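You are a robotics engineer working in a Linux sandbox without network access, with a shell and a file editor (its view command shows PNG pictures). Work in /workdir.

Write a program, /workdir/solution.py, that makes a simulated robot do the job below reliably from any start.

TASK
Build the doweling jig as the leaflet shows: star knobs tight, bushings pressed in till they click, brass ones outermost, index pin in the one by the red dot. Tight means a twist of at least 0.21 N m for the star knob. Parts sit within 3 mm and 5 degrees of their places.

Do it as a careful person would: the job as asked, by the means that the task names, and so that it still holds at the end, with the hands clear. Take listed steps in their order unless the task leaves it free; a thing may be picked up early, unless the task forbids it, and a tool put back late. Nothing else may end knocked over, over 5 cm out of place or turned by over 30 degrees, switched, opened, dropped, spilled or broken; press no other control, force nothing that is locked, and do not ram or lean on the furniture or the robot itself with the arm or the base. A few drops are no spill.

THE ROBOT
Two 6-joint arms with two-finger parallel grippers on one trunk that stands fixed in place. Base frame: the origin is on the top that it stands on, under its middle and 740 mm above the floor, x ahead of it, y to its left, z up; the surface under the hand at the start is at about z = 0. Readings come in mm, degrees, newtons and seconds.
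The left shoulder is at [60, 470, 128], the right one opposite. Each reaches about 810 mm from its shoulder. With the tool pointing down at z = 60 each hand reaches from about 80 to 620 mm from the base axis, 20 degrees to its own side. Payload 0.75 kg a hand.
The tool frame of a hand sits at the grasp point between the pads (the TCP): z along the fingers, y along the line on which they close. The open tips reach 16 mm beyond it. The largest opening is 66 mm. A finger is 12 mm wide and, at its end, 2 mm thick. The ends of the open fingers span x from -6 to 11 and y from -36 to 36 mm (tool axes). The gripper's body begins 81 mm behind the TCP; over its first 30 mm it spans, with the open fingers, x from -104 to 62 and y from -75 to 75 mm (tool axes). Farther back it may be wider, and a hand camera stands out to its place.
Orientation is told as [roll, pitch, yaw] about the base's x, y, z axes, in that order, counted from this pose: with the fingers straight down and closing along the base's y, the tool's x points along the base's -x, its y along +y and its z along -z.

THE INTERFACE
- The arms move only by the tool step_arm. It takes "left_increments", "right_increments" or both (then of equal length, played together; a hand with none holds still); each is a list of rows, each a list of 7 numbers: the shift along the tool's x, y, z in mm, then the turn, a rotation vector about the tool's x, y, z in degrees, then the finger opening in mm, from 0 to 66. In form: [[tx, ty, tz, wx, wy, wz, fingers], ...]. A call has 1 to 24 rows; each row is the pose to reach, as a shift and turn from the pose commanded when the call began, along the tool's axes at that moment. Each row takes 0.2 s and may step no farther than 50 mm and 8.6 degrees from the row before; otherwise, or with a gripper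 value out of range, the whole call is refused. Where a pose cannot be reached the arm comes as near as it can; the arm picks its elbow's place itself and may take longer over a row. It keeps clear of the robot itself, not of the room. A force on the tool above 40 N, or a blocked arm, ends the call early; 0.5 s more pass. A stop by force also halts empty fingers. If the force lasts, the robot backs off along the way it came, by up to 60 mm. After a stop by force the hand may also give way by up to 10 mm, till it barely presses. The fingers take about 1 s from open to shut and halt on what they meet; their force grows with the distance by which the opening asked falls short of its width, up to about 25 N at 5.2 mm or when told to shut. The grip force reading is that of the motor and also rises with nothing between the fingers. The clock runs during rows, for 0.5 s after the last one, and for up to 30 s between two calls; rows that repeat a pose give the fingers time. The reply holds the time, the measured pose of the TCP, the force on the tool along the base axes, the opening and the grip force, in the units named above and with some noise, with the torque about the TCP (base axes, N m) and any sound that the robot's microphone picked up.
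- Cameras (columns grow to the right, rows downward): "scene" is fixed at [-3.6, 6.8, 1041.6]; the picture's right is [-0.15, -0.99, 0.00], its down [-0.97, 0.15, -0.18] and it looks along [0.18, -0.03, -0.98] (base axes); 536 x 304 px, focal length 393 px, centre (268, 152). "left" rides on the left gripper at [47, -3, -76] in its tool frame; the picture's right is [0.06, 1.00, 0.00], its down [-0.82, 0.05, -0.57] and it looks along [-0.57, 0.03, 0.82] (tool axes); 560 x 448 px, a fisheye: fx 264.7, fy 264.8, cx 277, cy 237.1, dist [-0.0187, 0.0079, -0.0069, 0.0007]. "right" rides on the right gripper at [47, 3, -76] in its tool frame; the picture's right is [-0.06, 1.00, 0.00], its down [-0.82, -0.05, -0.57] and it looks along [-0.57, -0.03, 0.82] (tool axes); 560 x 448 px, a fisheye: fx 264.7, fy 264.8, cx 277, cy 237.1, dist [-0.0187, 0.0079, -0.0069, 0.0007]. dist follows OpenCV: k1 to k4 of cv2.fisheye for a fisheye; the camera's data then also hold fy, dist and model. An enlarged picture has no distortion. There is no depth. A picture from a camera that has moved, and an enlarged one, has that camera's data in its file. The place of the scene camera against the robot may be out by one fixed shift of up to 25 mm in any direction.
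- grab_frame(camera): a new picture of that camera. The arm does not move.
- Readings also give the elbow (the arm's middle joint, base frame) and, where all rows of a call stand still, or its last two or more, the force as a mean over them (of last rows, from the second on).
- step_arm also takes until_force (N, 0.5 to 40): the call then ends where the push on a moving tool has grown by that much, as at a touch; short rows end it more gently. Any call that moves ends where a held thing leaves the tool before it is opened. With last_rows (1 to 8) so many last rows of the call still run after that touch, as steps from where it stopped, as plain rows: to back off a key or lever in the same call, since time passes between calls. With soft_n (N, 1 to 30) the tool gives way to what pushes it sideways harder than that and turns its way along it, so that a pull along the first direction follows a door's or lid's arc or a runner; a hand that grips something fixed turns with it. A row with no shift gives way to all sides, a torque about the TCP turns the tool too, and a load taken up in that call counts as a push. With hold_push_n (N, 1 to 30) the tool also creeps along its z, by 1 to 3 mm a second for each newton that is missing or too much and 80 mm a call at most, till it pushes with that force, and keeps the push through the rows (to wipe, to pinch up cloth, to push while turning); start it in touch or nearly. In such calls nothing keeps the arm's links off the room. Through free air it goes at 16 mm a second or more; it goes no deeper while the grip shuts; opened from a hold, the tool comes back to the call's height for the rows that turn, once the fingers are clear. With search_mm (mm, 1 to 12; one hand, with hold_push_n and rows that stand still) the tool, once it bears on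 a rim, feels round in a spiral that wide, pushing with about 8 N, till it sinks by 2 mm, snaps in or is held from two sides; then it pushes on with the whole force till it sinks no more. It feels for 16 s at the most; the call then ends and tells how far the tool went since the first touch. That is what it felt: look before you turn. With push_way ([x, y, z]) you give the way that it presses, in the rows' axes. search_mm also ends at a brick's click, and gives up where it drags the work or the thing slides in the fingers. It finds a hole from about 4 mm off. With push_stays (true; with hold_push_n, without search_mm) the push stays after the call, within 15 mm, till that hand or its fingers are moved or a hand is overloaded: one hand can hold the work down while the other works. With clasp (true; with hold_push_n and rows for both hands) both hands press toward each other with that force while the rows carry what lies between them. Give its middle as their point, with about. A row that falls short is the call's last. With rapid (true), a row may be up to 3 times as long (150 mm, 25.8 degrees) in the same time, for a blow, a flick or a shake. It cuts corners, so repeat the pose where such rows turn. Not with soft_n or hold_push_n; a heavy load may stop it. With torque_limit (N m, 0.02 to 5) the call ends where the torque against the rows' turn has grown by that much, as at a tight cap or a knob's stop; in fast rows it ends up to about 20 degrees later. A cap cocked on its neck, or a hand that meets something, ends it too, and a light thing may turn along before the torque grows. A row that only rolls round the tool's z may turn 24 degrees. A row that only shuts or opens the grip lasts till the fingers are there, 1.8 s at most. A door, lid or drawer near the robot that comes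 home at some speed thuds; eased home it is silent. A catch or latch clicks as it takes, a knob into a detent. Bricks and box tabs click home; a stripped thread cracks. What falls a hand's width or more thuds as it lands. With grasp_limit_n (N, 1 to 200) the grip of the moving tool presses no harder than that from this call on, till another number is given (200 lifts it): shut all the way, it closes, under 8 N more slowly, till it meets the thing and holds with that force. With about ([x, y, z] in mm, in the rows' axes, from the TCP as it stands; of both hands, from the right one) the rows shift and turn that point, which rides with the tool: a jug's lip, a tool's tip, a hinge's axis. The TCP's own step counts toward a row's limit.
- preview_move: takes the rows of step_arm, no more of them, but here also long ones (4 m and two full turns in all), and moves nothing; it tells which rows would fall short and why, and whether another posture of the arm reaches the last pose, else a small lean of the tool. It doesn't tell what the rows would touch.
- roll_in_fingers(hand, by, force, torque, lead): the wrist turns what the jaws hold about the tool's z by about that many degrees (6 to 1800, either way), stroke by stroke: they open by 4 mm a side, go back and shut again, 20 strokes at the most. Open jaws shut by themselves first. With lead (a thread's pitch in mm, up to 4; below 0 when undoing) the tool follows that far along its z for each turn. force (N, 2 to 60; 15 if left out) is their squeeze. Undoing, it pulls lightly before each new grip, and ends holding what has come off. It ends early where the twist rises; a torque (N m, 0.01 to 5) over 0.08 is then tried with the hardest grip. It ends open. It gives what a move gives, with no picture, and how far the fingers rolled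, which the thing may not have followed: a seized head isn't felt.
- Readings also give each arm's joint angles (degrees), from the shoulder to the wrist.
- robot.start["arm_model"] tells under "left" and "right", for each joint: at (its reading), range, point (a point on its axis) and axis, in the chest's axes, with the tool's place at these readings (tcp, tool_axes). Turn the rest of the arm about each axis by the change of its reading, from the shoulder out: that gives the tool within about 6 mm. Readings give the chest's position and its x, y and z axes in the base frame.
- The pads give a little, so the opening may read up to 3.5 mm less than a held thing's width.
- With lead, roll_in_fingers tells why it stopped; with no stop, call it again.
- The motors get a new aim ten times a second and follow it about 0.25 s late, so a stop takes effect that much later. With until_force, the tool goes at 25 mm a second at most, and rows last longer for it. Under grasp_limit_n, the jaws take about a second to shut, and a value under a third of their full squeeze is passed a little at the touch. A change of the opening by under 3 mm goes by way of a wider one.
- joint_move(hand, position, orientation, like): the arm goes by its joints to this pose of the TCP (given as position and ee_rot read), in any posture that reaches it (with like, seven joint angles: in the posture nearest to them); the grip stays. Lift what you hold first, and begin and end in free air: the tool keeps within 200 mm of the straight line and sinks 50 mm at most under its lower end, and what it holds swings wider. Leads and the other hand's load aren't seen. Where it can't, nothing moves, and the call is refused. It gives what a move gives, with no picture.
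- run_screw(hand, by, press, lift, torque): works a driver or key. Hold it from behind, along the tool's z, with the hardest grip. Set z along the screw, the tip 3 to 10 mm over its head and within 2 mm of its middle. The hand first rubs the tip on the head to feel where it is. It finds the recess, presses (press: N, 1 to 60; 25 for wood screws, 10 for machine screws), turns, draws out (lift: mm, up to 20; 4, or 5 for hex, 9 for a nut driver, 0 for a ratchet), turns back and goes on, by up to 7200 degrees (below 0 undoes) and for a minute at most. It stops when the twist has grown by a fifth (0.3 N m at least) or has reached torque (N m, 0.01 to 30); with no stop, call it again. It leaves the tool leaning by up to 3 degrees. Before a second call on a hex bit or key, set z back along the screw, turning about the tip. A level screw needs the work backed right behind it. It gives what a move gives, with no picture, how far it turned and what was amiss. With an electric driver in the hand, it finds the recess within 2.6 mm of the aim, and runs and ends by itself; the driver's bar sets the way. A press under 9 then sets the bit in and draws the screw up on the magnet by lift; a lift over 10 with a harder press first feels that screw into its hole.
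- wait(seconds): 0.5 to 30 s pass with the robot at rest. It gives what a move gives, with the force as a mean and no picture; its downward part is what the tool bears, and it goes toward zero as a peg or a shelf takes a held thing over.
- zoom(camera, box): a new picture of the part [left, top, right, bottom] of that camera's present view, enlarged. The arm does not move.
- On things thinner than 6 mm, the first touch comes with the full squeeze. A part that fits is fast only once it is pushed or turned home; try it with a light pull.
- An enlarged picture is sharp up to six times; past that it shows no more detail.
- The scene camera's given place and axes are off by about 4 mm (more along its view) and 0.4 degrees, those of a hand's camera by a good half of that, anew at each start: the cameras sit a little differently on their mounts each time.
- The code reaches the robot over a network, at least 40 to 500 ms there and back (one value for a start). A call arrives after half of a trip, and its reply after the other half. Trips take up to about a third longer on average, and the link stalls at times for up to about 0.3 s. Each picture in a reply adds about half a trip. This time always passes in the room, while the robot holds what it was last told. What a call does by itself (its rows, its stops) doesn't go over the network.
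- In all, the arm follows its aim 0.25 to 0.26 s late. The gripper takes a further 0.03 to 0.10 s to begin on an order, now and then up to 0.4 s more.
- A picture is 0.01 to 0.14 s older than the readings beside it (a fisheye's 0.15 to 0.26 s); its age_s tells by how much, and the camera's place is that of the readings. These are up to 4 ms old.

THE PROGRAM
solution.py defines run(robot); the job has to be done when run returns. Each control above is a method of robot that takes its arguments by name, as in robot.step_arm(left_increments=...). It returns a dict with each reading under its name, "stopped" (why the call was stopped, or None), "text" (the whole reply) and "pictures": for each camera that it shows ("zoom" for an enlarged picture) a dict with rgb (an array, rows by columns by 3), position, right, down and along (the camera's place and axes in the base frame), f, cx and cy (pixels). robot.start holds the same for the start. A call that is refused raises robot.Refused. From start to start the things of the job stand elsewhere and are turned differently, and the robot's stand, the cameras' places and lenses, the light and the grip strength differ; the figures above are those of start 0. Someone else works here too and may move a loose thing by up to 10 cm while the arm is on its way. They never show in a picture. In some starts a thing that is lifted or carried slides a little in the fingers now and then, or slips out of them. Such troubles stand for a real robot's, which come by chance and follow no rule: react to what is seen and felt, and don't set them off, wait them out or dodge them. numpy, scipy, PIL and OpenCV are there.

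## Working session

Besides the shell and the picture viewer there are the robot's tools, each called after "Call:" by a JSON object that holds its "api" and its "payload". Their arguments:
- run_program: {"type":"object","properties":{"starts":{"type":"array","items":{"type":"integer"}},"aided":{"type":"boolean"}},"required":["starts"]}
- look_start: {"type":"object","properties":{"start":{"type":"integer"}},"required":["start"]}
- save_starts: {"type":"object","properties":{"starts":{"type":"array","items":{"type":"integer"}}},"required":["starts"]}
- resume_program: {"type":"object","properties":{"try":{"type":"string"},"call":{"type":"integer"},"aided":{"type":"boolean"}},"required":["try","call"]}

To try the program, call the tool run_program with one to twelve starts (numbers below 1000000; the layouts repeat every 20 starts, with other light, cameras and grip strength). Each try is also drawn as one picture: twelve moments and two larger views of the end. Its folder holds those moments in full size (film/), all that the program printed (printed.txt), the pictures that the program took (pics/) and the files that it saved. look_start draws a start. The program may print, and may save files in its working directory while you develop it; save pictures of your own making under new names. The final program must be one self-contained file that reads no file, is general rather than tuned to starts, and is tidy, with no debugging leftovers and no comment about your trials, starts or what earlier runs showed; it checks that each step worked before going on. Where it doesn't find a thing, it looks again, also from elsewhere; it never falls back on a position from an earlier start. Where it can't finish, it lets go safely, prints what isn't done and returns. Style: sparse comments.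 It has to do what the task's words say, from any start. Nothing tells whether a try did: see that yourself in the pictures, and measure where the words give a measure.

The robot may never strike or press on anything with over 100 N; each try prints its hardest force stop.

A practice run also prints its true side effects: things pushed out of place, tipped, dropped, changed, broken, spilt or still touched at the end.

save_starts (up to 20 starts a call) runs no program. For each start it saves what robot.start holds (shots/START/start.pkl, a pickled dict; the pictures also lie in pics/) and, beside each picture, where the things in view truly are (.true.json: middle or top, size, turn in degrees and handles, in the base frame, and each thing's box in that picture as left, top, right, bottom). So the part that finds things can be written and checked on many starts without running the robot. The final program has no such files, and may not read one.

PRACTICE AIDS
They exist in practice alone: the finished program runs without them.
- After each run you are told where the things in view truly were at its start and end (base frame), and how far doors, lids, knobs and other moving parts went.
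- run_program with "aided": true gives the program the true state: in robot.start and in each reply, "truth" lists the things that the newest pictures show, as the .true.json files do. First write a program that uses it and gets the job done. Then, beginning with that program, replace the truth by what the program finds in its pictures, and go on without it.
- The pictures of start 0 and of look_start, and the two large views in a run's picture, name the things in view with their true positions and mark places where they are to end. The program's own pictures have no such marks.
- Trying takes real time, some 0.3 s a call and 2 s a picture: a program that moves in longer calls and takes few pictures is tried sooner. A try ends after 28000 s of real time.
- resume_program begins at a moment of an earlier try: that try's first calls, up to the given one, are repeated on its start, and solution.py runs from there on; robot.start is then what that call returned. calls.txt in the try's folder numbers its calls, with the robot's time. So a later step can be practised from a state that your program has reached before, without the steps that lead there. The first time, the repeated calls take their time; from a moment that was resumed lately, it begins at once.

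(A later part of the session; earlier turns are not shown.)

```bash
cd /workdir; ls; wc -l src/*.py *.py; cat src/a_geom.py src/b_shapes.py
```

```text
batch.py
build.py
calib1.py
data.py
dev.py
devtail.py
exp1.py
exp2.py
exp3.py
exp4.py
exp5.py
exp6.py
exphelp.py
fing.py
fitdev.py
geo.py
kin.py
lag.py
lag2.py
lag3.py
lag4.py
mosaic.py
pics
pnp.pkl
pnp_all.py
runs
shots
solution.py
src
start0
tile.py
view
wide.pkl
wide.py
    76 src/a_geom.py
   154 src/b_shapes.py
   161 src/c_view.py
   112 src/d_belief.py
   216 src/e_arm.py
    71 src/f_cell.py
    42 batch.py
     5 build.py
    25 calib1.py
    12 data.py
    19 dev.py
    80 devtail.py
    81 exp1.py
    25 exp2.py
    27 exp3.py
    24 exp4.py
     9 exp5.py
    25 exp6.py
    44 exphelp.py
    22 fing.py
   103 fitdev.py
    68 geo.py
    51 kin.py
    19 lag.py
    11 lag2.py
    30 lag3.py
    15 lag4.py
    11 mosaic.py
    18 pnp_all.py
   945 solution.py
    14 tile.py
    26 wide.py
  2541 total
"""Builds the doweling jig: plate, washers, star knobs, bushings, index pin."""
import cv2
import numpy as np
from scipy import ndimage
from scipy.spatial.transform import Rotation

UP = np.array([0.0, 0.0, 1.0])
TOOL_DOWN = np.diag([-1.0, 1.0, -1.0])
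DEG = np.pi / 180


# ---------------------------------------------------------------- poses

def pose(p=(0, 0, 0), R=None):
    T = np.eye(4)
    T[:3, 3] = p
    if R is not None:
        T[:3, :3] = R
    return T


def inv(T):
    return pose(-T[:3, :3].T @ T[:3, 3], T[:3, :3].T)


def apply(T, X):
    return np.asarray(X, float) @ T[:3, :3].T + T[:3, 3]


def turn(v):
    return cv2.Rodrigues(np.asarray(v, float))[0]


def turn_of(R):
    return Rotation.from_matrix(R).as_rotvec()


def yawed(deg):
    return turn([0, 0, deg * DEG])


def yaw_of(T):
    return np.arctan2(T[1, 0], T[0, 0]) / DEG


def flat(x, y, z, yaw):
    return pose([x, y, z], yawed(yaw))


def nudge(d):
    return pose(d[:3], turn(d[3:]))


def gap(A, B):
    """The shift and turn that lead from A to B, in A's axes."""
    D = inv(A) @ B
    return np.r_[D[:3, 3], turn_of(D[:3, :3])]


def wrap(deg, period=360):
    return (deg + period / 2) % period - period / 2


def unit(v):
    v = np.asarray(v, float)
    return v / np.maximum(np.linalg.norm(v, axis=-1, keepdims=True), 1e-12)


def skew(v):
    return np.array([[0, -v[2], v[1]], [v[2], 0, -v[0]], [-v[1], v[0], 0.0]])


def align(a, b):
    """The least turn that takes direction a to direction b."""
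    axis = np.cross(unit(a), unit(b))
    return turn(unit(axis) * np.arctan2(np.linalg.norm(axis), unit(a) @ unit(b)))


# ---------------------------------------------------------------- shapes

class Shape:
    """Edges to look for and solids that hide them, in a part's own frame."""

    def __init__(self):
        self.lines, self.loops, self.barrels = [], [], []
        self.boxes, self.drums = [], []

    def box(self, lx, ly, z0, z1):
        corners = [(-lx / 2, -ly / 2), (lx / 2, -ly / 2), (lx / 2, ly / 2), (-lx / 2, ly / 2)]
        for a, b in zip(corners, corners[1:] + corners[:1]):
            self.lines += [((*a, z1), (*b, z1)), ((*a, z0), (*b, z0)), ((*a, z0), (*a, z1))]
        self.boxes.append((np.array([-lx / 2, -ly / 2, z0]), np.array([lx / 2, ly / 2, z1])))
        return self

    def rim(self, x, y, z, r, lobes=0.0):
        self.loops.append((np.array([x, y, z], float), r, lobes))
        return self

    def lathe(self, x, y, profile):
        """A turned part, given as (radius, height) from its foot up."""
        for r, z in profile:
            self.rim(x, y, z, r)
        for (r0, z0), (r1, z1) in zip(profile, profile[1:]):
            if z1 > z0:
                self.drums.append((np.array([x, y], float), min(r0, r1), z0, z1))
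            if r0 == r1:
                self.barrels.append((np.array([x, y], float), r0, z0, z1))
        return self

    def edges(self, eye, step):
        """Points and tangents about `step` mm apart, as seen from `eye`."""
        lines = list(self.lines)
        for c, r, z0, z1 in self.barrels:
            d = eye[:2] - c
            if np.linalg.norm(d) > r:
                half = np.arccos(r / np.linalg.norm(d))
                for a in np.arctan2(d[1], d[0]) + np.array([-half, half]):
                    p = c + r * np.array([np.cos(a), np.sin(a)])
                    lines.append(((*p, z0), (*p, z1)))
        X, T = [], []
        for a, b in lines:
            a, b = np.array(a, float), np.array(b, float)
            n = max(1, int(np.linalg.norm(b - a) / step))
            X.append(a + (np.arange(n)[:, None] + 0.5) / n * (b - a))
            T.append(np.tile(unit(b - a), (n, 1)))
        for c, r, lobes in self.loops:
            n = max(12, int(2 * np.pi * r / step))
            a = np.arange(n) * 2 * np.pi / n
            out, along = np.c_[np.cos(a), np.sin(a), 0 * a], np.c_[-np.sin(a), np.cos(a), 0 * a]
            radius = (r + lobes * np.cos(6 * a))[:, None]
            X.append(c + radius * out)
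            T.append(unit(radius * along - (6 * lobes * np.sin(6 * a))[:, None] * out))
        return np.vstack(X), np.vstack(T)

    def hides(self, eye, X, slack=0.15):
        """Which of the points X lie behind this shape's solids."""
        d = X - eye
        d = np.where(abs(d) < 1e-9, 1e-9, d)
        hidden = np.zeros(len(X), bool)
        for lo, hi in self.boxes:
            t0, t1 = (lo + slack - eye) / d, (hi - slack - eye) / d
            enter, leave = np.minimum(t0, t1).max(1), np.maximum(t0, t1).min(1)
            hidden |= (enter < leave) & (enter < 1) & (leave > 0)
        for c, r, z0, z1 in self.drums:
            o = eye[:2] - c
            a, b = (d[:, :2] ** 2).sum(1), d[:, :2] @ o
            root = np.sqrt(np.maximum(b * b - a * (o @ o - (r - slack) ** 2), 0))
            t0, t1 = (z0 + slack - eye[2]) / d[:, 2], (z1 - slack - eye[2]) / d[:, 2]
            enter = np.maximum((-b - root) / a, np.minimum(t0, t1))
            leave = np.minimum((-b + root) / a, np.maximum(t0, t1))
            hidden |= (enter < leave) & (enter < 1) & (leave > 0)
        return hidden

    def extent(self):
        X = self.edges(np.array([0, 0, 1e3]), 8.0)[0]
        return X.min(0), X.max(0)


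# Every part's frame sits in the middle of its top face (the fence's: of its wood).
FENCE_H, STUD_H, STUD_X = 29.0, 23.3, 108.0
PLATE_W, PLATE_H, STUD_Y, SEAT_Y = 58.0, 12.0, 11.0, -16.5
SEATS_X = (-80.0, -48.0, -16.0, 16.0, 48.0, 80.0)
DOT_X = -100.0
WASHER_H, WASHER_REST = 3.5, 26.0
KNOB_H = 24.0
BLOCK_H, HEAD_H, BUSHING_H = 36.0, 9.0, 21.0
PIN_H, PIN_HEAD_H = 47.0, 18.0
TIP_Z, TIP_X = 16.0, (9.1, -0.9)


def fence_shape():
    shape = Shape().box(259.8, 35.8, -FENCE_H, 0)
    for x in (-STUD_X, STUD_X):
        shape.lathe(x, 0, [(3.95, 0), (3.95, STUD_H - 1), (3.05, STUD_H)])
    return shape


def plate_shape():
    shape = Shape().box(260, PLATE_W, -PLATE_H, 0).rim(DOT_X, SEAT_Y, 0, 5)
    for x in (-STUD_X, STUD_X):
        shape.rim(x, STUD_Y, 0, 4.3)
    for x in SEATS_X:
        shape.rim(x, SEAT_Y, 0, 6.1)
    return shape


def knob_shape():
    shape = Shape().rim(0, 0, 0, 14.3, 1.0).rim(0, 0, -1.5, 16.0, 1.0).rim(0, 0, -11, 16.0, 1.0)
    shape.drums.append((np.zeros(2), 14.9, -11, -1.5))
    shape.drums.append((np.zeros(2), 13.3, -11, 0))
    return shape


def finger_lines(opening, side):
    """The outline of a fingertip as its own hand's camera sees it: flank, end, inner edge."""
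    y = side * opening / 2
    front, back = np.array([TIP_X[0], y, TIP_Z]), np.array([TIP_X[1], y, TIP_Z])
    heel = front + [0, side * 1.9, 0]
    flank, inner = np.array([0.197, side * 0.444, -1]), np.array([-0.349, side * 0.097, -1])
    return [(heel + 22 * flank, heel + 1.5 * flank), (front - [0.7, 0, 0], back + [0.7, 0, 0]),
            (back + 1.5 * inner, back + 35 * inner)]


def finger_shape(opening):
    shape = Shape()
    shape.lines = finger_lines(opening, -1) + finger_lines(opening, 1)
    return shape


def behind_fingers(eye, X, opening):
    """Which points, in the tool's frame, the fingers cover."""
    rays = unit(X - eye)
    hidden = np.zeros(len(X), bool)
    for side in (-1, 1):
        inside = np.array([3, side * (opening / 2 + 3), 0]) - eye
        covered = np.ones(len(X), bool)
        for a, b in finger_lines(opening, side):
            normal = unit(np.cross(a - eye, b - eye))
            covered &= rays @ normal * np.sign(inside @ normal) > -0.006
        hidden |= covered
    return hidden


FENCE, PLATE, KNOB = fence_shape(), plate_shape(), knob_shape()
BLOCK = Shape().box(200, 100, -BLOCK_H, 0)
WASHER = Shape().lathe(0, 0, [(12, -WASHER_H), (12, 0)]).rim(0, 0, 0, 4.3)
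BUSHING = Shape().lathe(0, 0, [(5.3, -BUSHING_H), (6, 1 - BUSHING_H), (6, -HEAD_H), (8.5, -HEAD_H),
                               (8.5, -0.8), (7.7, 0)]).rim(0, 0, 0, 5.0)
PIN = Shape().lathe(0, 0, [(2.9, -PIN_H), (3.95, 1.5 - PIN_H), (3.95, -PIN_HEAD_H), (7.5, -PIN_HEAD_H),
                           (7.5, -1.5), (6.0, 0)])
```

```bash
cd /workdir; cat src/c_view.py src/d_belief.py
```

```text
# ---------------------------------------------------------------- pictures

class View:
    """One picture with its lens."""

    def __init__(self, picture):
        self.rgb = np.ascontiguousarray(picture["rgb"], dtype=np.uint8)
        self.h, self.w = self.rgb.shape[:2]
        U, _, Vt = np.linalg.svd(np.column_stack([picture[k] for k in ("right", "down", "along")]))
        self.stated = pose(picture["position"], U @ Vt)
        self.f = np.array([picture["f"], picture.get("fy", picture["f"])], float)
        self.c = np.array([picture["cx"], picture["cy"]], float) - 0.5
        self.dist = picture["dist"] if picture.get("model") == "fisheye" else None
        self.tones = np.sqrt(self.rgb.astype(np.float32) + 8)
        self._maps = None

    def bend(self, angle):
        a2, k = angle * angle, self.dist
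        return 1 + a2 * (k[0] + a2 * (k[1] + a2 * (k[2] + a2 * k[3])))

    def project(self, X):
        if self.dist is None:
            return X[..., :2] / np.maximum(X[..., 2:], 1e-3) * self.f + self.c
        r = np.maximum(np.hypot(X[..., 0], X[..., 1]), 1e-9)
        angle = np.minimum(np.arctan2(r, X[..., 2]), 1.5)
        return X[..., :2] * (angle * self.bend(angle) / r)[..., None] * self.f + self.c

    def rays(self, uv):
        m = (np.asarray(uv, float) - self.c) / self.f
        if self.dist is None:
            return unit(np.concatenate([m, np.ones_like(m[..., :1])], -1))
        r = np.maximum(np.linalg.norm(m, axis=-1), 1e-9)
        angle = r
        for _ in range(6):
            angle = r / self.bend(angle)
        return np.concatenate([m * (np.sin(angle) / r)[..., None], np.cos(angle)[..., None]], -1)

    def shows(self, uv, margin=4):
        inside = (uv > margin).all(-1) & (uv < [self.w - 1 - margin, self.h - 1 - margin]).all(-1)
        if self.dist is not None:
            inside &= np.linalg.norm(uv - self.c, axis=-1) < 1.02 * self.f[0]
        return inside

    def sample(self, image, uv):
        uv = uv.astype(np.float32)
        return cv2.remap(image, uv[..., 0], uv[..., 1], cv2.INTER_LINEAR, borderMode=cv2.BORDER_REPLICATE)

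    def edge_maps(self):
        """How surely each pixel lies on a sharp edge, for eight directions of its normal."""
        if self._maps is None:
            fine, soft = (cv2.GaussianBlur(self.tones, (0, 0), s) for s in (0.9, 3.5))
            gx, gy = (cv2.Sobel(fine - 0.7 * soft, cv2.CV_32F, *d, scale=1 / 8) for d in ((1, 0), (0, 1)))
            xx, xy, yy = (gx * gx).sum(2), (gx * gy).sum(2), (gy * gy).sum(2)
            size = np.sqrt(xx + yy)
            normal = np.arctan2(2 * xy, xx - yy)
            strength = size * size / (size * size + (2.5 * np.median(size) + 0.03) ** 2)
            strength *= size > 0.75 * cv2.dilate(size, np.ones((3, 3), np.uint8))
            self._maps = np.stack([strength * np.maximum(np.cos(normal - k * np.pi / 4), 0) ** 2
                                   for k in range(8)]).astype(np.float32)
        return self._maps

    def nearest_edges(self, uv, normal, reach):
        """Offset, contrast and polarity of the best edge within `reach` pixels along each normal."""
        s = np.arange(-reach - 2, reach + 2.01, 0.5)
        along = normal[:, ::-1] * [-1, 1]
        grid = uv[:, None] + s[None, :, None] * normal[:, None]
        profile = sum(self.sample(self.tones, grid + k * along[:, None]) for k in (-1.2, 0, 1.2)) / 3
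        slope = 2 * ndimage.gaussian_filter1d(profile, 1.4, axis=1, order=1, mode="nearest")
        size = np.linalg.norm(slope, axis=2)
        peak = (size[:, 1:-1] >= size[:, :-2]) & (size[:, 1:-1] > size[:, 2:]) & (abs(s[1:-1]) <= reach)
        merit = peak * size[:, 1:-1] / (size[:, 1:-1] + 0.5) * np.exp(-0.5 * (s[1:-1] / reach) ** 2)
        i, k = np.arange(len(uv)), merit.argmax(1) + 1
        a, b, c = size[i, k - 1], size[i, k], size[i, k + 1]
        offset = s[k] + 0.25 * np.clip((a - c) / np.minimum(a - 2 * b + c, -1e-9), -2, 2)
        return offset, b * (merit.max(1) > 0), np.sign(slope[i, k].sum(1))


class Outline:
    """A shape's visible edges in one view, for a guess of its pose in the camera's frame."""

    def __init__(self, view, shape, T, hidden, spacing=7.0):
        eye = inv(T)[:3, 3]
        X, along = shape.edges(eye, max(spacing * np.linalg.norm(eye) / view.f[0], 0.4))
        inside = apply(T, X)
        keep = (inside[:, 2] > 10) & view.shows(view.project(inside)) & ~shape.hides(eye, X) & ~hidden(inside)
        keep &= np.linalg.norm(np.cross(unit(X - eye), along), axis=1) > 0.15
        self.X, inside = X[keep], inside[keep]
        self.uv = view.project(inside)
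        t = unit(view.project(apply(T, self.X + 0.05 * along[keep])) - self.uv)
        self.normal = t[:, ::-1] * [1, -1]
        steps = np.diag([1e-2] * 3 + [1e-4] * 3)
        self.flow = np.stack([(view.project(apply(T @ nudge(d), self.X)) - self.uv) / d.sum() for d in steps], -1)
        self.J = np.einsum("ni,nij->nj", self.normal, self.flow)


def likely_poses(view, outline, T, cov, count):
    """Tries the outline at all places that `cov` allows and gives the best few."""
    pick = slice(None, None, max(1, len(outline.uv) // 150))
    uv, normal, flow = outline.uv[pick], outline.normal[pick], outline.flow[pick]
    root = np.linalg.cholesky(cov + 1e-12 * np.eye(6))
    _, sizes, modes = np.linalg.svd((flow @ root).reshape(-1, 6) / np.sqrt(len(uv)), full_matrices=False)
    cell = max(1.0, sizes[0] / 10, sizes[2] / 2, sizes[3] / 1.2)
    axes = [np.arange(-n, n + 1) * cell / s if n else np.zeros(1)
            for s in sizes[:3] for n in [int(3 * s / cell)]]
    grid = np.stack(np.meshgrid(*axes, indexing="ij"), -1)
    moves = grid.reshape(-1, 3) @ modes[:3] @ root.T
    size = 2 * int(cell * 0.6) + 1
    maps = np.stack([cv2.dilate(m, np.ones((size, size), np.uint8)) for m in view.edge_maps()])
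    maps -= maps.mean(0) * 0.8
    maps[:, [0, -1]] = maps[:, :, [0, -1]] = 0.1
    way = np.rint(np.arctan2(normal[:, 1], normal[:, 0]) / (np.pi / 8)).astype(int) % 8
    u = np.clip(np.rint(uv[:, 0] + moves @ flow[:, 0].T), 0, view.w - 1).astype(np.int32)
    v = np.clip(np.rint(uv[:, 1] + moves @ flow[:, 1].T), 0, view.h - 1).astype(np.int32)
    score = maps[way, v, u].mean(1).reshape(grid.shape[:3]) - 0.004 * (grid ** 2).sum(-1)
    peaks = np.flatnonzero(score == ndimage.maximum_filter(score, 3, mode="nearest"))
    peaks = peaks[np.argsort(-score.ravel()[peaks])][:count]
    peaks = peaks[score.ravel()[peaks] > score.max() - 0.15]
    return [T @ nudge(moves[i]) for i in peaks], max(2.5, 1.2 * cell + sizes[3] * 1.5)


class Fit:
    """A shape pulled onto the picture's edges, held back by what was known of its pose."""

    def __init__(self, view, shape, T, prior, cov, hidden, reach):
        self.T, self.quality, self.count, self.surprise = T, 0.0, 0, 0.0
        hold = np.zeros((7, 7))
        hold[:6, :6] = np.linalg.inv(cov + 1e-12 * np.eye(6))
        hold[6, 6] = 1 / 0.25 ** 2
        for reach in [r for r in reach * 0.65 ** np.arange(8) if r > 2] + [2.0, 2.0]:
            outline = Outline(view, shape, self.T, hidden)
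            if len(outline.uv) < 12:
                return
            offset, contrast, polarity = view.nearest_edges(outline.uv, outline.normal, reach)
            # The seventh unknown is how far glare moves all edges toward their dark side.
            J = np.c_[outline.J, polarity]
            trust = np.clip((contrast - 0.05) / 0.3, 0, 1) * min(1, 60 / len(J)) / 0.4 ** 2
            back, d = np.r_[gap(self.T, prior), 0], np.zeros(7)
            for k in range(8):
                weight = trust / (1 + ((offset - J @ d) / max(0.6 * reach * 0.75 ** k, 0.7)) ** 2) ** 2
                H, b = J.T @ (weight[:, None] * J), J.T @ (weight * offset)
                d = np.linalg.solve(H + hold, b + hold @ back)
            self.T = self.T @ nudge(d[:6])
        b, glare = b - H[:, :6] @ d[:6], H[6, 6] + hold[6, 6]
        self.H = H[:6, :6] - np.outer(H[:6, 6], H[6, :6]) / glare
        self.b = b[:6] - H[:6, 6] * b[6] / glare
        self.X, self.count = outline.X, len(J)
        self.met = (abs(offset - J @ d) < 0.9) * np.clip((contrast - 0.05) / 0.15, 0, 1)
        self.quality = self.met.mean()
        back = gap(self.T, prior)
        self.surprise = back @ hold[:6, :6] @ back


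def best_fit(view, shape, T, cov, hidden, spread=None):
    outline = Outline(view, shape, T, hidden)
    if len(outline.uv) < 12:
        return None
    poses, reach = likely_poses(view, outline, T, cov if spread is None else spread, 4)
    fits = [Fit(view, shape, start, T, cov, hidden, reach) for start in poses]
    return max(fits, key=lambda fit: fit.quality * min(1, fit.count / len(outline.uv)) ** 0.5 - 0.003 * fit.surprise)


# ---------------------------------------------------------------- what is known

SLOTS = 26


def doubt(mm, deg):
    return np.diag(np.r_[np.broadcast_to(mm, 3), np.broadcast_to(deg, 3) * DEG] ** 2)


def adjoint(T):
    A = np.zeros((6, 6))
    A[:3, :3] = A[3:, 3:] = T[:3, :3]
    A[:3, 3:] = skew(T[:3, 3]) @ T[:3, :3]
    return A


class Frame:
    """A pose, with how it depends on the unknowns."""

    def __init__(self, T, J=None):
        self.T, self.J = T, np.zeros((6, 6 * SLOTS)) if J is None else J

    def __matmul__(self, other):
        other = other if isinstance(other, Frame) else Frame(other)
        return Frame(self.T @ other.T, adjoint(inv(other.T)) @ self.J + other.J)

    def inverse(self):
        return Frame(inv(self.T), -adjoint(self.T) @ self.J)


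class Belief:
    """One Kalman filter over the arms' errors and the parts' poses."""

    def __init__(self):
        self.value, self.rows = {}, {}
        self.P = np.zeros((6 * SLOTS, 6 * SLOTS))

    def pick(self, key):
        return np.eye(6, 6 * SLOTS, self.rows[key].start)

    def frame(self, key):
        return Frame(self.value[key], self.pick(key))

    def set(self, key, frame, noise):
        frame = frame if isinstance(frame, Frame) else Frame(frame)
        rows = self.rows.setdefault(key, slice(6 * len(self.rows), 6 * len(self.rows) + 6))
        cross = frame.J @ self.P
        self.P[rows], self.P[:, rows] = cross, cross.T
        self.P[rows, rows] = cross @ frame.J.T + noise
        self.value[key] = frame.T

    def loosen(self, key, noise):
        self.P[self.rows[key], self.rows[key]] += noise

    def fade(self, key, kept, noise):
        value = nudge(kept * gap(np.eye(4), self.value[key]))
        self.set(key, Frame(value, kept * self.pick(key)), (1 - kept * kept) * noise)

    def cov(self, frame):
        return frame.J @ self.P @ frame.J.T

    def observe(self, predict, T, H, b, noise):
        """Takes in a measured pose T with information H and gradient b."""
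        before, dx = dict(self.value), np.zeros(len(self.P))
        for _ in range(3):
            frame = predict()
            gain = self.P @ frame.J.T @ np.linalg.inv(np.eye(6) + H @ (self.cov(frame) + noise))
            dx = gain @ (b + H @ (gap(frame.T, T) + frame.J @ dx))
            for key, value in before.items():
                d = dx[self.rows[key]]
                self.value[key] = value + d if value.ndim == 1 else value @ nudge(d)
        self.P -= gain @ H @ frame.J @ self.P
        self.P = (self.P + self.P.T) / 2


class Part:
    """A thing whose pose is kept against what carries it: the table, a hand or another part."""

    def __init__(self, belief, name, shape):
        self.belief, self.name, self.shape = belief, name, shape
        self.parent, self.known = None, False

    def frame(self):
        own = self.belief.frame(self.name)
        return self.parent.frame() @ own if self.parent else own

    @property
    def T(self):
        return self.frame().T

    @property
    def local(self):
        return self.belief.value[self.name]

    def put(self, parent, T, noise):
        self.parent, self.known = parent, True
        self.belief.set(self.name, T, noise)

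    def hand_to(self, parent, noise):
        self.put(parent, parent.frame().inverse() @ self.frame() if parent else self.frame(), noise)

    def loosen(self, mm, deg):
        self.belief.loosen(self.name, doubt(mm, deg))

    def rests(self, z):
        """Takes in that the part stands upright with its top at this height."""
        T = self.T
        level = pose([*T[:2, 3], z], align(T[:3, 2], UP) @ T[:3, :3])
        H = np.diag([0, 0, 1 / 0.2 ** 2, 1 / (0.1 * DEG) ** 2, 1 / (0.1 * DEG) ** 2, 0])
        self.belief.observe(self.frame, level, H, np.zeros(6), 0)
```

```bash
cd /workdir; cat src/e_arm.py src/f_cell.py
```

```text
# ---------------------------------------------------------------- arms

JOINTS = [0, 1, 3, 4, 5, 6]
UPPER_ARM, FOREARM, HAND = 305.9, 300.0, 199.8
JOINT_STIFFNESS = np.array([8.0, 8.0, 8.0, 3.0, 3.0, 3.0]) / DEG
OPEN = 66.0


class Trouble(Exception):
    """A step that did not go as it should."""


def facing(p, heading):
    return pose(p, yawed(heading) @ TOOL_DOWN)


def raised(T, mm):
    return pose([0, 0, mm]) @ T


def lean_and_heading(T):
    lean = align(-UP, T[:3, 2])
    return turn_of(lean), yaw_of(lean.T @ T[:3, :3] @ TOOL_DOWN)


class Arm:
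    """One arm: where its tool truly is, and moves that allow for the joints' friction."""

    def __init__(self, cell, side):
        self.cell, self.belief, self.side = cell, cell.belief, side
        start = cell.robot.start
        model = start["arm_model"][side]
        chest = pose(start["chest position"], np.array(start["chest axes"]).T)
        self.zero = np.array(model["at"])[JOINTS] * DEG
        self.range = np.array(model["range"])[JOINTS] * DEG
        self.points = apply(chest, np.array(model["point"])[JOINTS])
        self.axes = unit(np.array(model["axis"])[JOINTS] @ chest[:3, :3].T)
        U, _, Vt = np.linalg.svd(np.array(model["tool_axes"]).T)
        self.tip = chest @ pose(model["tcp"], U @ Vt)
        self.shoulder = self.points[1]
        self.fisheye = View(start["pictures"][side])
        self.mount = inv(self.stated(start)) @ self.fisheye.stated
        self.belief.set((side, "base"), pose(self.shoulder), doubt([8, 6, 3], [0.4, 0.4, 0.01]))
        self.belief.set((side, "joints"), np.zeros(6), np.diag(np.array([1, 0.5, 0.5, 2.7, 2.7, 2.7]) * DEG) ** 2)
        self.belief.set((side, "mount"), self.mount, doubt([2, 2, 3], 0.3))
        self.belief.set((side, "flex"), np.eye(4), doubt(0.4, 0.08))
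        self.q, self.asked, self.held = self.zero, OPEN, None
        self.read(start)
        self.forget_command()

    def chain(self, q):
        """The tool's pose for these joint angles, and its Jacobian in the tool's axes."""
        T, points, axes = np.eye(4), [], []
        for p, a, angle in zip(self.points, self.axes, q - self.zero):
            points.append(apply(T, p))
            axes.append(T[:3, :3] @ a)
            R = turn(a * angle)
            T = T @ pose(p - R @ p, R)
        T, axes = T @ self.tip, np.array(axes)
        return T, np.hstack([np.cross(axes, T[:3, 3] - points) @ T[:3, :3], axes @ T[:3, :3]]).T

    def solve(self, T, q):
        for _ in range(25):
            now, J = self.chain(q)
            step = np.linalg.solve(J, gap(now, T))
            q = q + step * min(1, 0.3 / max(abs(step).max(), 1e-9))
            if abs(step).max() < 1e-4:
                return q
        raise Trouble(f"the {self.side} arm cannot reach {T[:3, 3].round()}")

    def stated(self, reply):
        R = Rotation.from_euler("xyz", reply[self.side + "_ee_rot"], degrees=True).as_matrix()
        return pose(reply[self.side + "_position"], R @ TOOL_DOWN)

    def read(self, reply):
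        self.opening = reply[self.side + "_gripper_width"]
        self.force = np.array(reply[self.side + "_contact_force"])
        self.twist = reply[self.side + "_moment"][2]
        self.arrive(self.stated(reply), np.array(reply[self.side + "_joint angles"])[JOINTS] * DEG)

    def arrive(self, stated, near):
        way = gap(self.chain(self.q)[0], stated)
        kept = np.exp(-np.linalg.norm(way[:3]) / 250 - np.linalg.norm(way[3:]) / (80 * DEG))
        self.belief.fade((self.side, "flex"), kept, doubt(0.4, 0.08))
        self.belief.set((self.side, "noise"), np.eye(4), doubt(0.12, 0.05))
        self.q = self.solve(stated, near)

    def frame(self):
        belief, side = self.belief, self.side
        T, J = self.chain(self.q + belief.value[side, "joints"])
        links = Frame(pose(-self.shoulder) @ T, J @ belief.pick((side, "joints")))
        return belief.frame((side, "base")) @ links @ belief.frame((side, "flex")) @ belief.frame((side, "noise"))

    @property
    def T(self):
        return self.frame().T

    def camera(self):
        return self.frame() @ self.belief.frame((self.side, "mount"))

    def joints_for(self, T, near):
        value, side = self.belief.value, self.side
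        links = pose(self.shoulder) @ inv(value[side, "base"]) @ T @ inv(value[side, "flex"])
        return self.solve(links, near + value[side, "joints"]) - value[side, "joints"]

    def dead_band(self, q):
        """How far each joint's command leads it when it turns down or up."""
        reach = np.linalg.norm((self.chain(q)[0][:3, 3] - self.shoulder)[:2])
        lifting = np.clip(1.0 + (reach - 240) / 270, 0.9, 2.3)
        return (np.array([-0.14, -lifting, -0.9, -0.13, -0.15, -0.17]) * DEG,
                np.array([0.14, -0.3, 0.0, 0.13, 0.15, 0.17]) * DEG)

    def forget_command(self):
        self.command, self.strained = self.q + np.mean(self.dead_band(self.q), 0), False

    def bearing(self, p):
        return np.arctan2(p[1] - self.shoulder[1], p[0] - self.shoulder[0]) / DEG

    def roll(self, T):
        return wrap(lean_and_heading(T)[1] - self.bearing(T[:3, 3]))

    def line(self, A, B, step=15.0):
        """Poses from A to B that turn the way the wrist can."""
        a, b = (np.r_[T[:3, 3], lean_and_heading(T)[0] / DEG, self.bearing(T[:3, 3]) + self.roll(T)] for T in (A, B))
        n = int(max(np.linalg.norm((b - a)[:3]), 3 * np.linalg.norm((b - a)[3:])) / step) + 2
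        return [pose(x[:3], turn(x[3:6] * DEG) @ yawed(x[6]) @ TOOL_DOWN) for x in np.linspace(a, b, n)]

    def play(self, joints, opening=None, push=0.0, touching=False, rest=1, **options):
        """One call through these joint angles; `push` (N) bears down without bending the wrist away."""
        self.asked = self.asked if opening is None else float(np.clip(opening, 0, OPEN))
        joints, lag = np.array([self.q, *joints]), self.command - self.q
        origin, rows, way = inv(self.chain(self.command)[0]), [], np.zeros(6)
        for k, q in enumerate(joints[1:], 1):
            low, high = self.dead_band(q)
            change = q - joints[k - 1]
            change = np.where(abs(change) > 0.04 * DEG, change, joints[-1] - joints[k - 1])
            way = np.where(abs(change) > 0.06 * DEG, np.sign(change), way)
            lag = np.where(way > 0, high, np.where(way < 0, low, np.clip(lag, low, high) if self.strained else lag))
            T, J = self.chain(q)
            command = q + lag + J[:3].T @ (T[:3, :3].T @ -UP) * push / 1000 / JOINT_STIFFNESS
            step = gap(np.eye(4), origin @ self.chain(command)[0])
            rows.append([*map(float, step[:3]), *map(float, step[3:] / DEG), self.asked])
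        reply = self.cell.call("step_arm", **{self.side + "_increments": rows + rows[-1:] * rest}, **options)
        self.command, self.strained = command, touching or push > 0
        if reply["stopped"] or "hold_push_n" in options:
            self.forget_command()
        elif not self.strained:
            moved = (way != 0) & (np.ptp(joints, axis=0) > 0.3 * DEG)
            self.command = command + moved * np.array([0.4, 0.6, 0.6, 0.4, 0.4, 0.4]) * (self.q + lag - command)
        return reply

    def follow(self, path, pace=36.0, **options):
        """Along a path at `pace` mm a row at the most, easing in and out."""
        steps = np.array([gap(A, B) for A, B in zip(path, path[1:])])
        rows = np.maximum(np.linalg.norm(steps[:, :3], axis=1) / pace, np.linalg.norm(steps[:, 3:], axis=1) / (7 * DEG))
        marks = np.r_[0, np.cumsum(rows + 1e-9)]
        calls = int(marks[-1] / 19.5) + 1
        for begin in np.arange(calls) * marks[-1] / calls:
            n = int(np.ceil(marks[-1] / calls + min(2, 2 * marks[-1])))
            speed = np.minimum(1, np.minimum(np.arange(1, n + 1), np.arange(n, 0, -1)) / 3)
            joints = [self.q]
            for x in np.interp(begin + np.cumsum(speed) / speed.sum() * marks[-1] / calls, marks, range(len(path))):
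                i = min(int(x), len(steps) - 1)
                joints.append(self.joints_for(path[i] @ nudge(steps[i] * (x - i)), joints[-1]))
            reply = self.play(joints[1:], **options)
            if reply["stopped"]:
                break
        return reply

    def go(self, T, pace=36.0, **options):
        return self.follow(self.line(self.T, T), pace, **options)

    def short_of(self, T, mm):
        """The pose from which the shoulder alone lowers the tool onto T."""
        axis = np.cross(UP, unit((T[:3, 3] - self.shoulder) * [1, 1, 0]))
        R = turn(-axis * mm / np.linalg.norm((T[:3, 3] - self.shoulder)[:2]))
        return pose(self.shoulder - R @ self.shoulder, R) @ T

    def to_go(self, T, tip):
        """The turns of shoulder and wrist that bring a point of the tool to where it lies at T."""
        joints = [1, 3, 4, 5]
        J = (adjoint(pose(-np.asarray(tip, float))) @ self.chain(self.q)[1])[[0, 1, 2, 5]][:, joints]
        change = np.zeros(6)
        change[joints] = np.linalg.solve(J, gap(self.T @ pose(tip), T @ pose(tip))[[0, 1, 2, 5]])
        return change

    def aim(self, T, tip, mm=0.35, deg=3.0, tries=5):
        """Sets the wrist so that the shoulder alone leads to T. The joints stick, so small turns take a run-up."""
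        for attempt in range(tries + 1):
            change = self.to_go(T, tip) * [0, 0, 0, 1, 1, 1]
            change *= abs(change) > np.r_[np.full(5, mm / (HAND + tip[2])), deg * DEG]
            if not change.any() or attempt == tries:
                return not change.any()
            back = np.sign(change) * np.maximum(0.7 * DEG - abs(change), 0)
            self.play([self.q - back] * 2 * bool(back.any()) + [self.q + (change - back) / 2, self.q + change])

    def dip(self, T, tip, **options):
        change = self.to_go(T, tip) * [0, 1, 0, 0, 0, 0]
        n = int(abs(change[1]) / (0.25 * DEG)) + 1
        return self.play([self.q + change * k / n for k in range(1, n + 1)][-20:], **options)

    def spin(self, deg, rate=24.0, **options):
        """Rolls the last joint alone, clockwise as seen from above."""
        n = int(abs(deg) / rate) + 1
        rows = [[0.0] * 5 + [float(deg * k / n), self.asked] for k in range(1, n + 1)]
        reply = self.cell.call("step_arm", **{self.side + "_increments": rows + rows[-1:]}, **options)
        self.command = self.command + np.eye(6)[5] * deg * DEG * self.chain(self.q)[1][5, 5]
        if reply["stopped"]:
            self.forget_command()
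        return reply

    def fingers(self, opening):
        self.asked = float(np.clip(opening, 0, OPEN))
        return self.cell.call("step_arm", **{self.side + "_increments": [[0.0] * 6 + [self.asked]] * 2})


# ---------------------------------------------------------------- the cell

class Cell:
    """The robot, its cameras and the parts."""

    def __init__(self, robot):
        self.robot, self.belief, self.parts = robot, Belief(), []
        self.left, self.right = self.arms = [Arm(self, side) for side in ("left", "right")]

    def add(self, name, shape):
        self.parts.append(Part(self.belief, name, shape))
        return self.parts[-1]

    def call(self, name, **arguments):
        reply = getattr(self.robot, name)(**arguments)
        if "left_position" in reply:
            for arm in self.arms:
                arm.read(reply)
        return reply

    def picture(self, arm, around=None):
        """A picture from a hand: the whole view, or one enlarged to hold these points."""
        if around is None:
            view = View(self.call("grab_frame", camera=arm.side)["pictures"][arm.side])
        else:
            lens = arm.fisheye
            uv = lens.project(apply(inv(arm.camera().T), around))
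            half = np.clip(np.ptp(uv, axis=0).max() / 2 + 12, 56, 200)
            middle = np.clip((uv.min(0) + uv.max(0)) / 2, half, np.array([lens.w, lens.h]) - half)
            box = [int(x) for x in (*(middle - half), *(middle + half))]
            view = View(self.call("zoom", camera=arm.side, box=box)["pictures"]["zoom"])
        arm.arrive(view.stated @ inv(arm.mount), arm.q)
        view.arm, view.opening = arm, arm.opening + (1.5 if arm.held else 0)
        return view

    def screen(self, view, part):
        """A test for points, in the camera's frame, that the fingers or other parts cover."""
        camera, mount = view.arm.camera().T, self.belief.value[view.arm.side, "mount"]
        others = [(other.shape, inv(other.T) @ camera) for other in self.parts if other.known and other is not part]

        def hidden(X):
            covered = behind_fingers(mount[:3, 3], apply(mount, X), view.opening)
            for shape, T in others:
                covered |= shape.hides(T[:3, 3], apply(T, X), -0.3)
            return covered
        return hidden

    def match(self, view, part, least=0.5):
        """Refines a part's pose from a picture; False where the picture doesn't bear it out."""
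        def predict():
            return view.arm.camera().inverse() @ part.frame()
        guess = predict()
        fit = best_fit(view, part.shape, guess.T, self.belief.cov(guess) + doubt(0.25, 0.05), self.screen(view, part))
        good = fit is not None and fit.quality >= least and fit.surprise < 30
        if good:
            self.belief.observe(predict, fit.T, fit.H, fit.b, doubt(0.1, 0.03))
        return good

    def find_fingers(self, view):
        """Learns from the fingertips how the camera sits on its hand."""
        def predict():
            return self.belief.frame((view.arm.side, "mount")).inverse()
        guess = predict()
        fit = best_fit(view, finger_shape(view.opening), guess.T, self.belief.cov(guess) + doubt(0.2, 0.05),
                       lambda X: np.zeros(len(X), bool))
        good = fit is not None and fit.quality > 0.5
        if good:
            self.belief.observe(predict, fit.T, fit.H, fit.b, doubt(0.25, 0.3))
        return good
```

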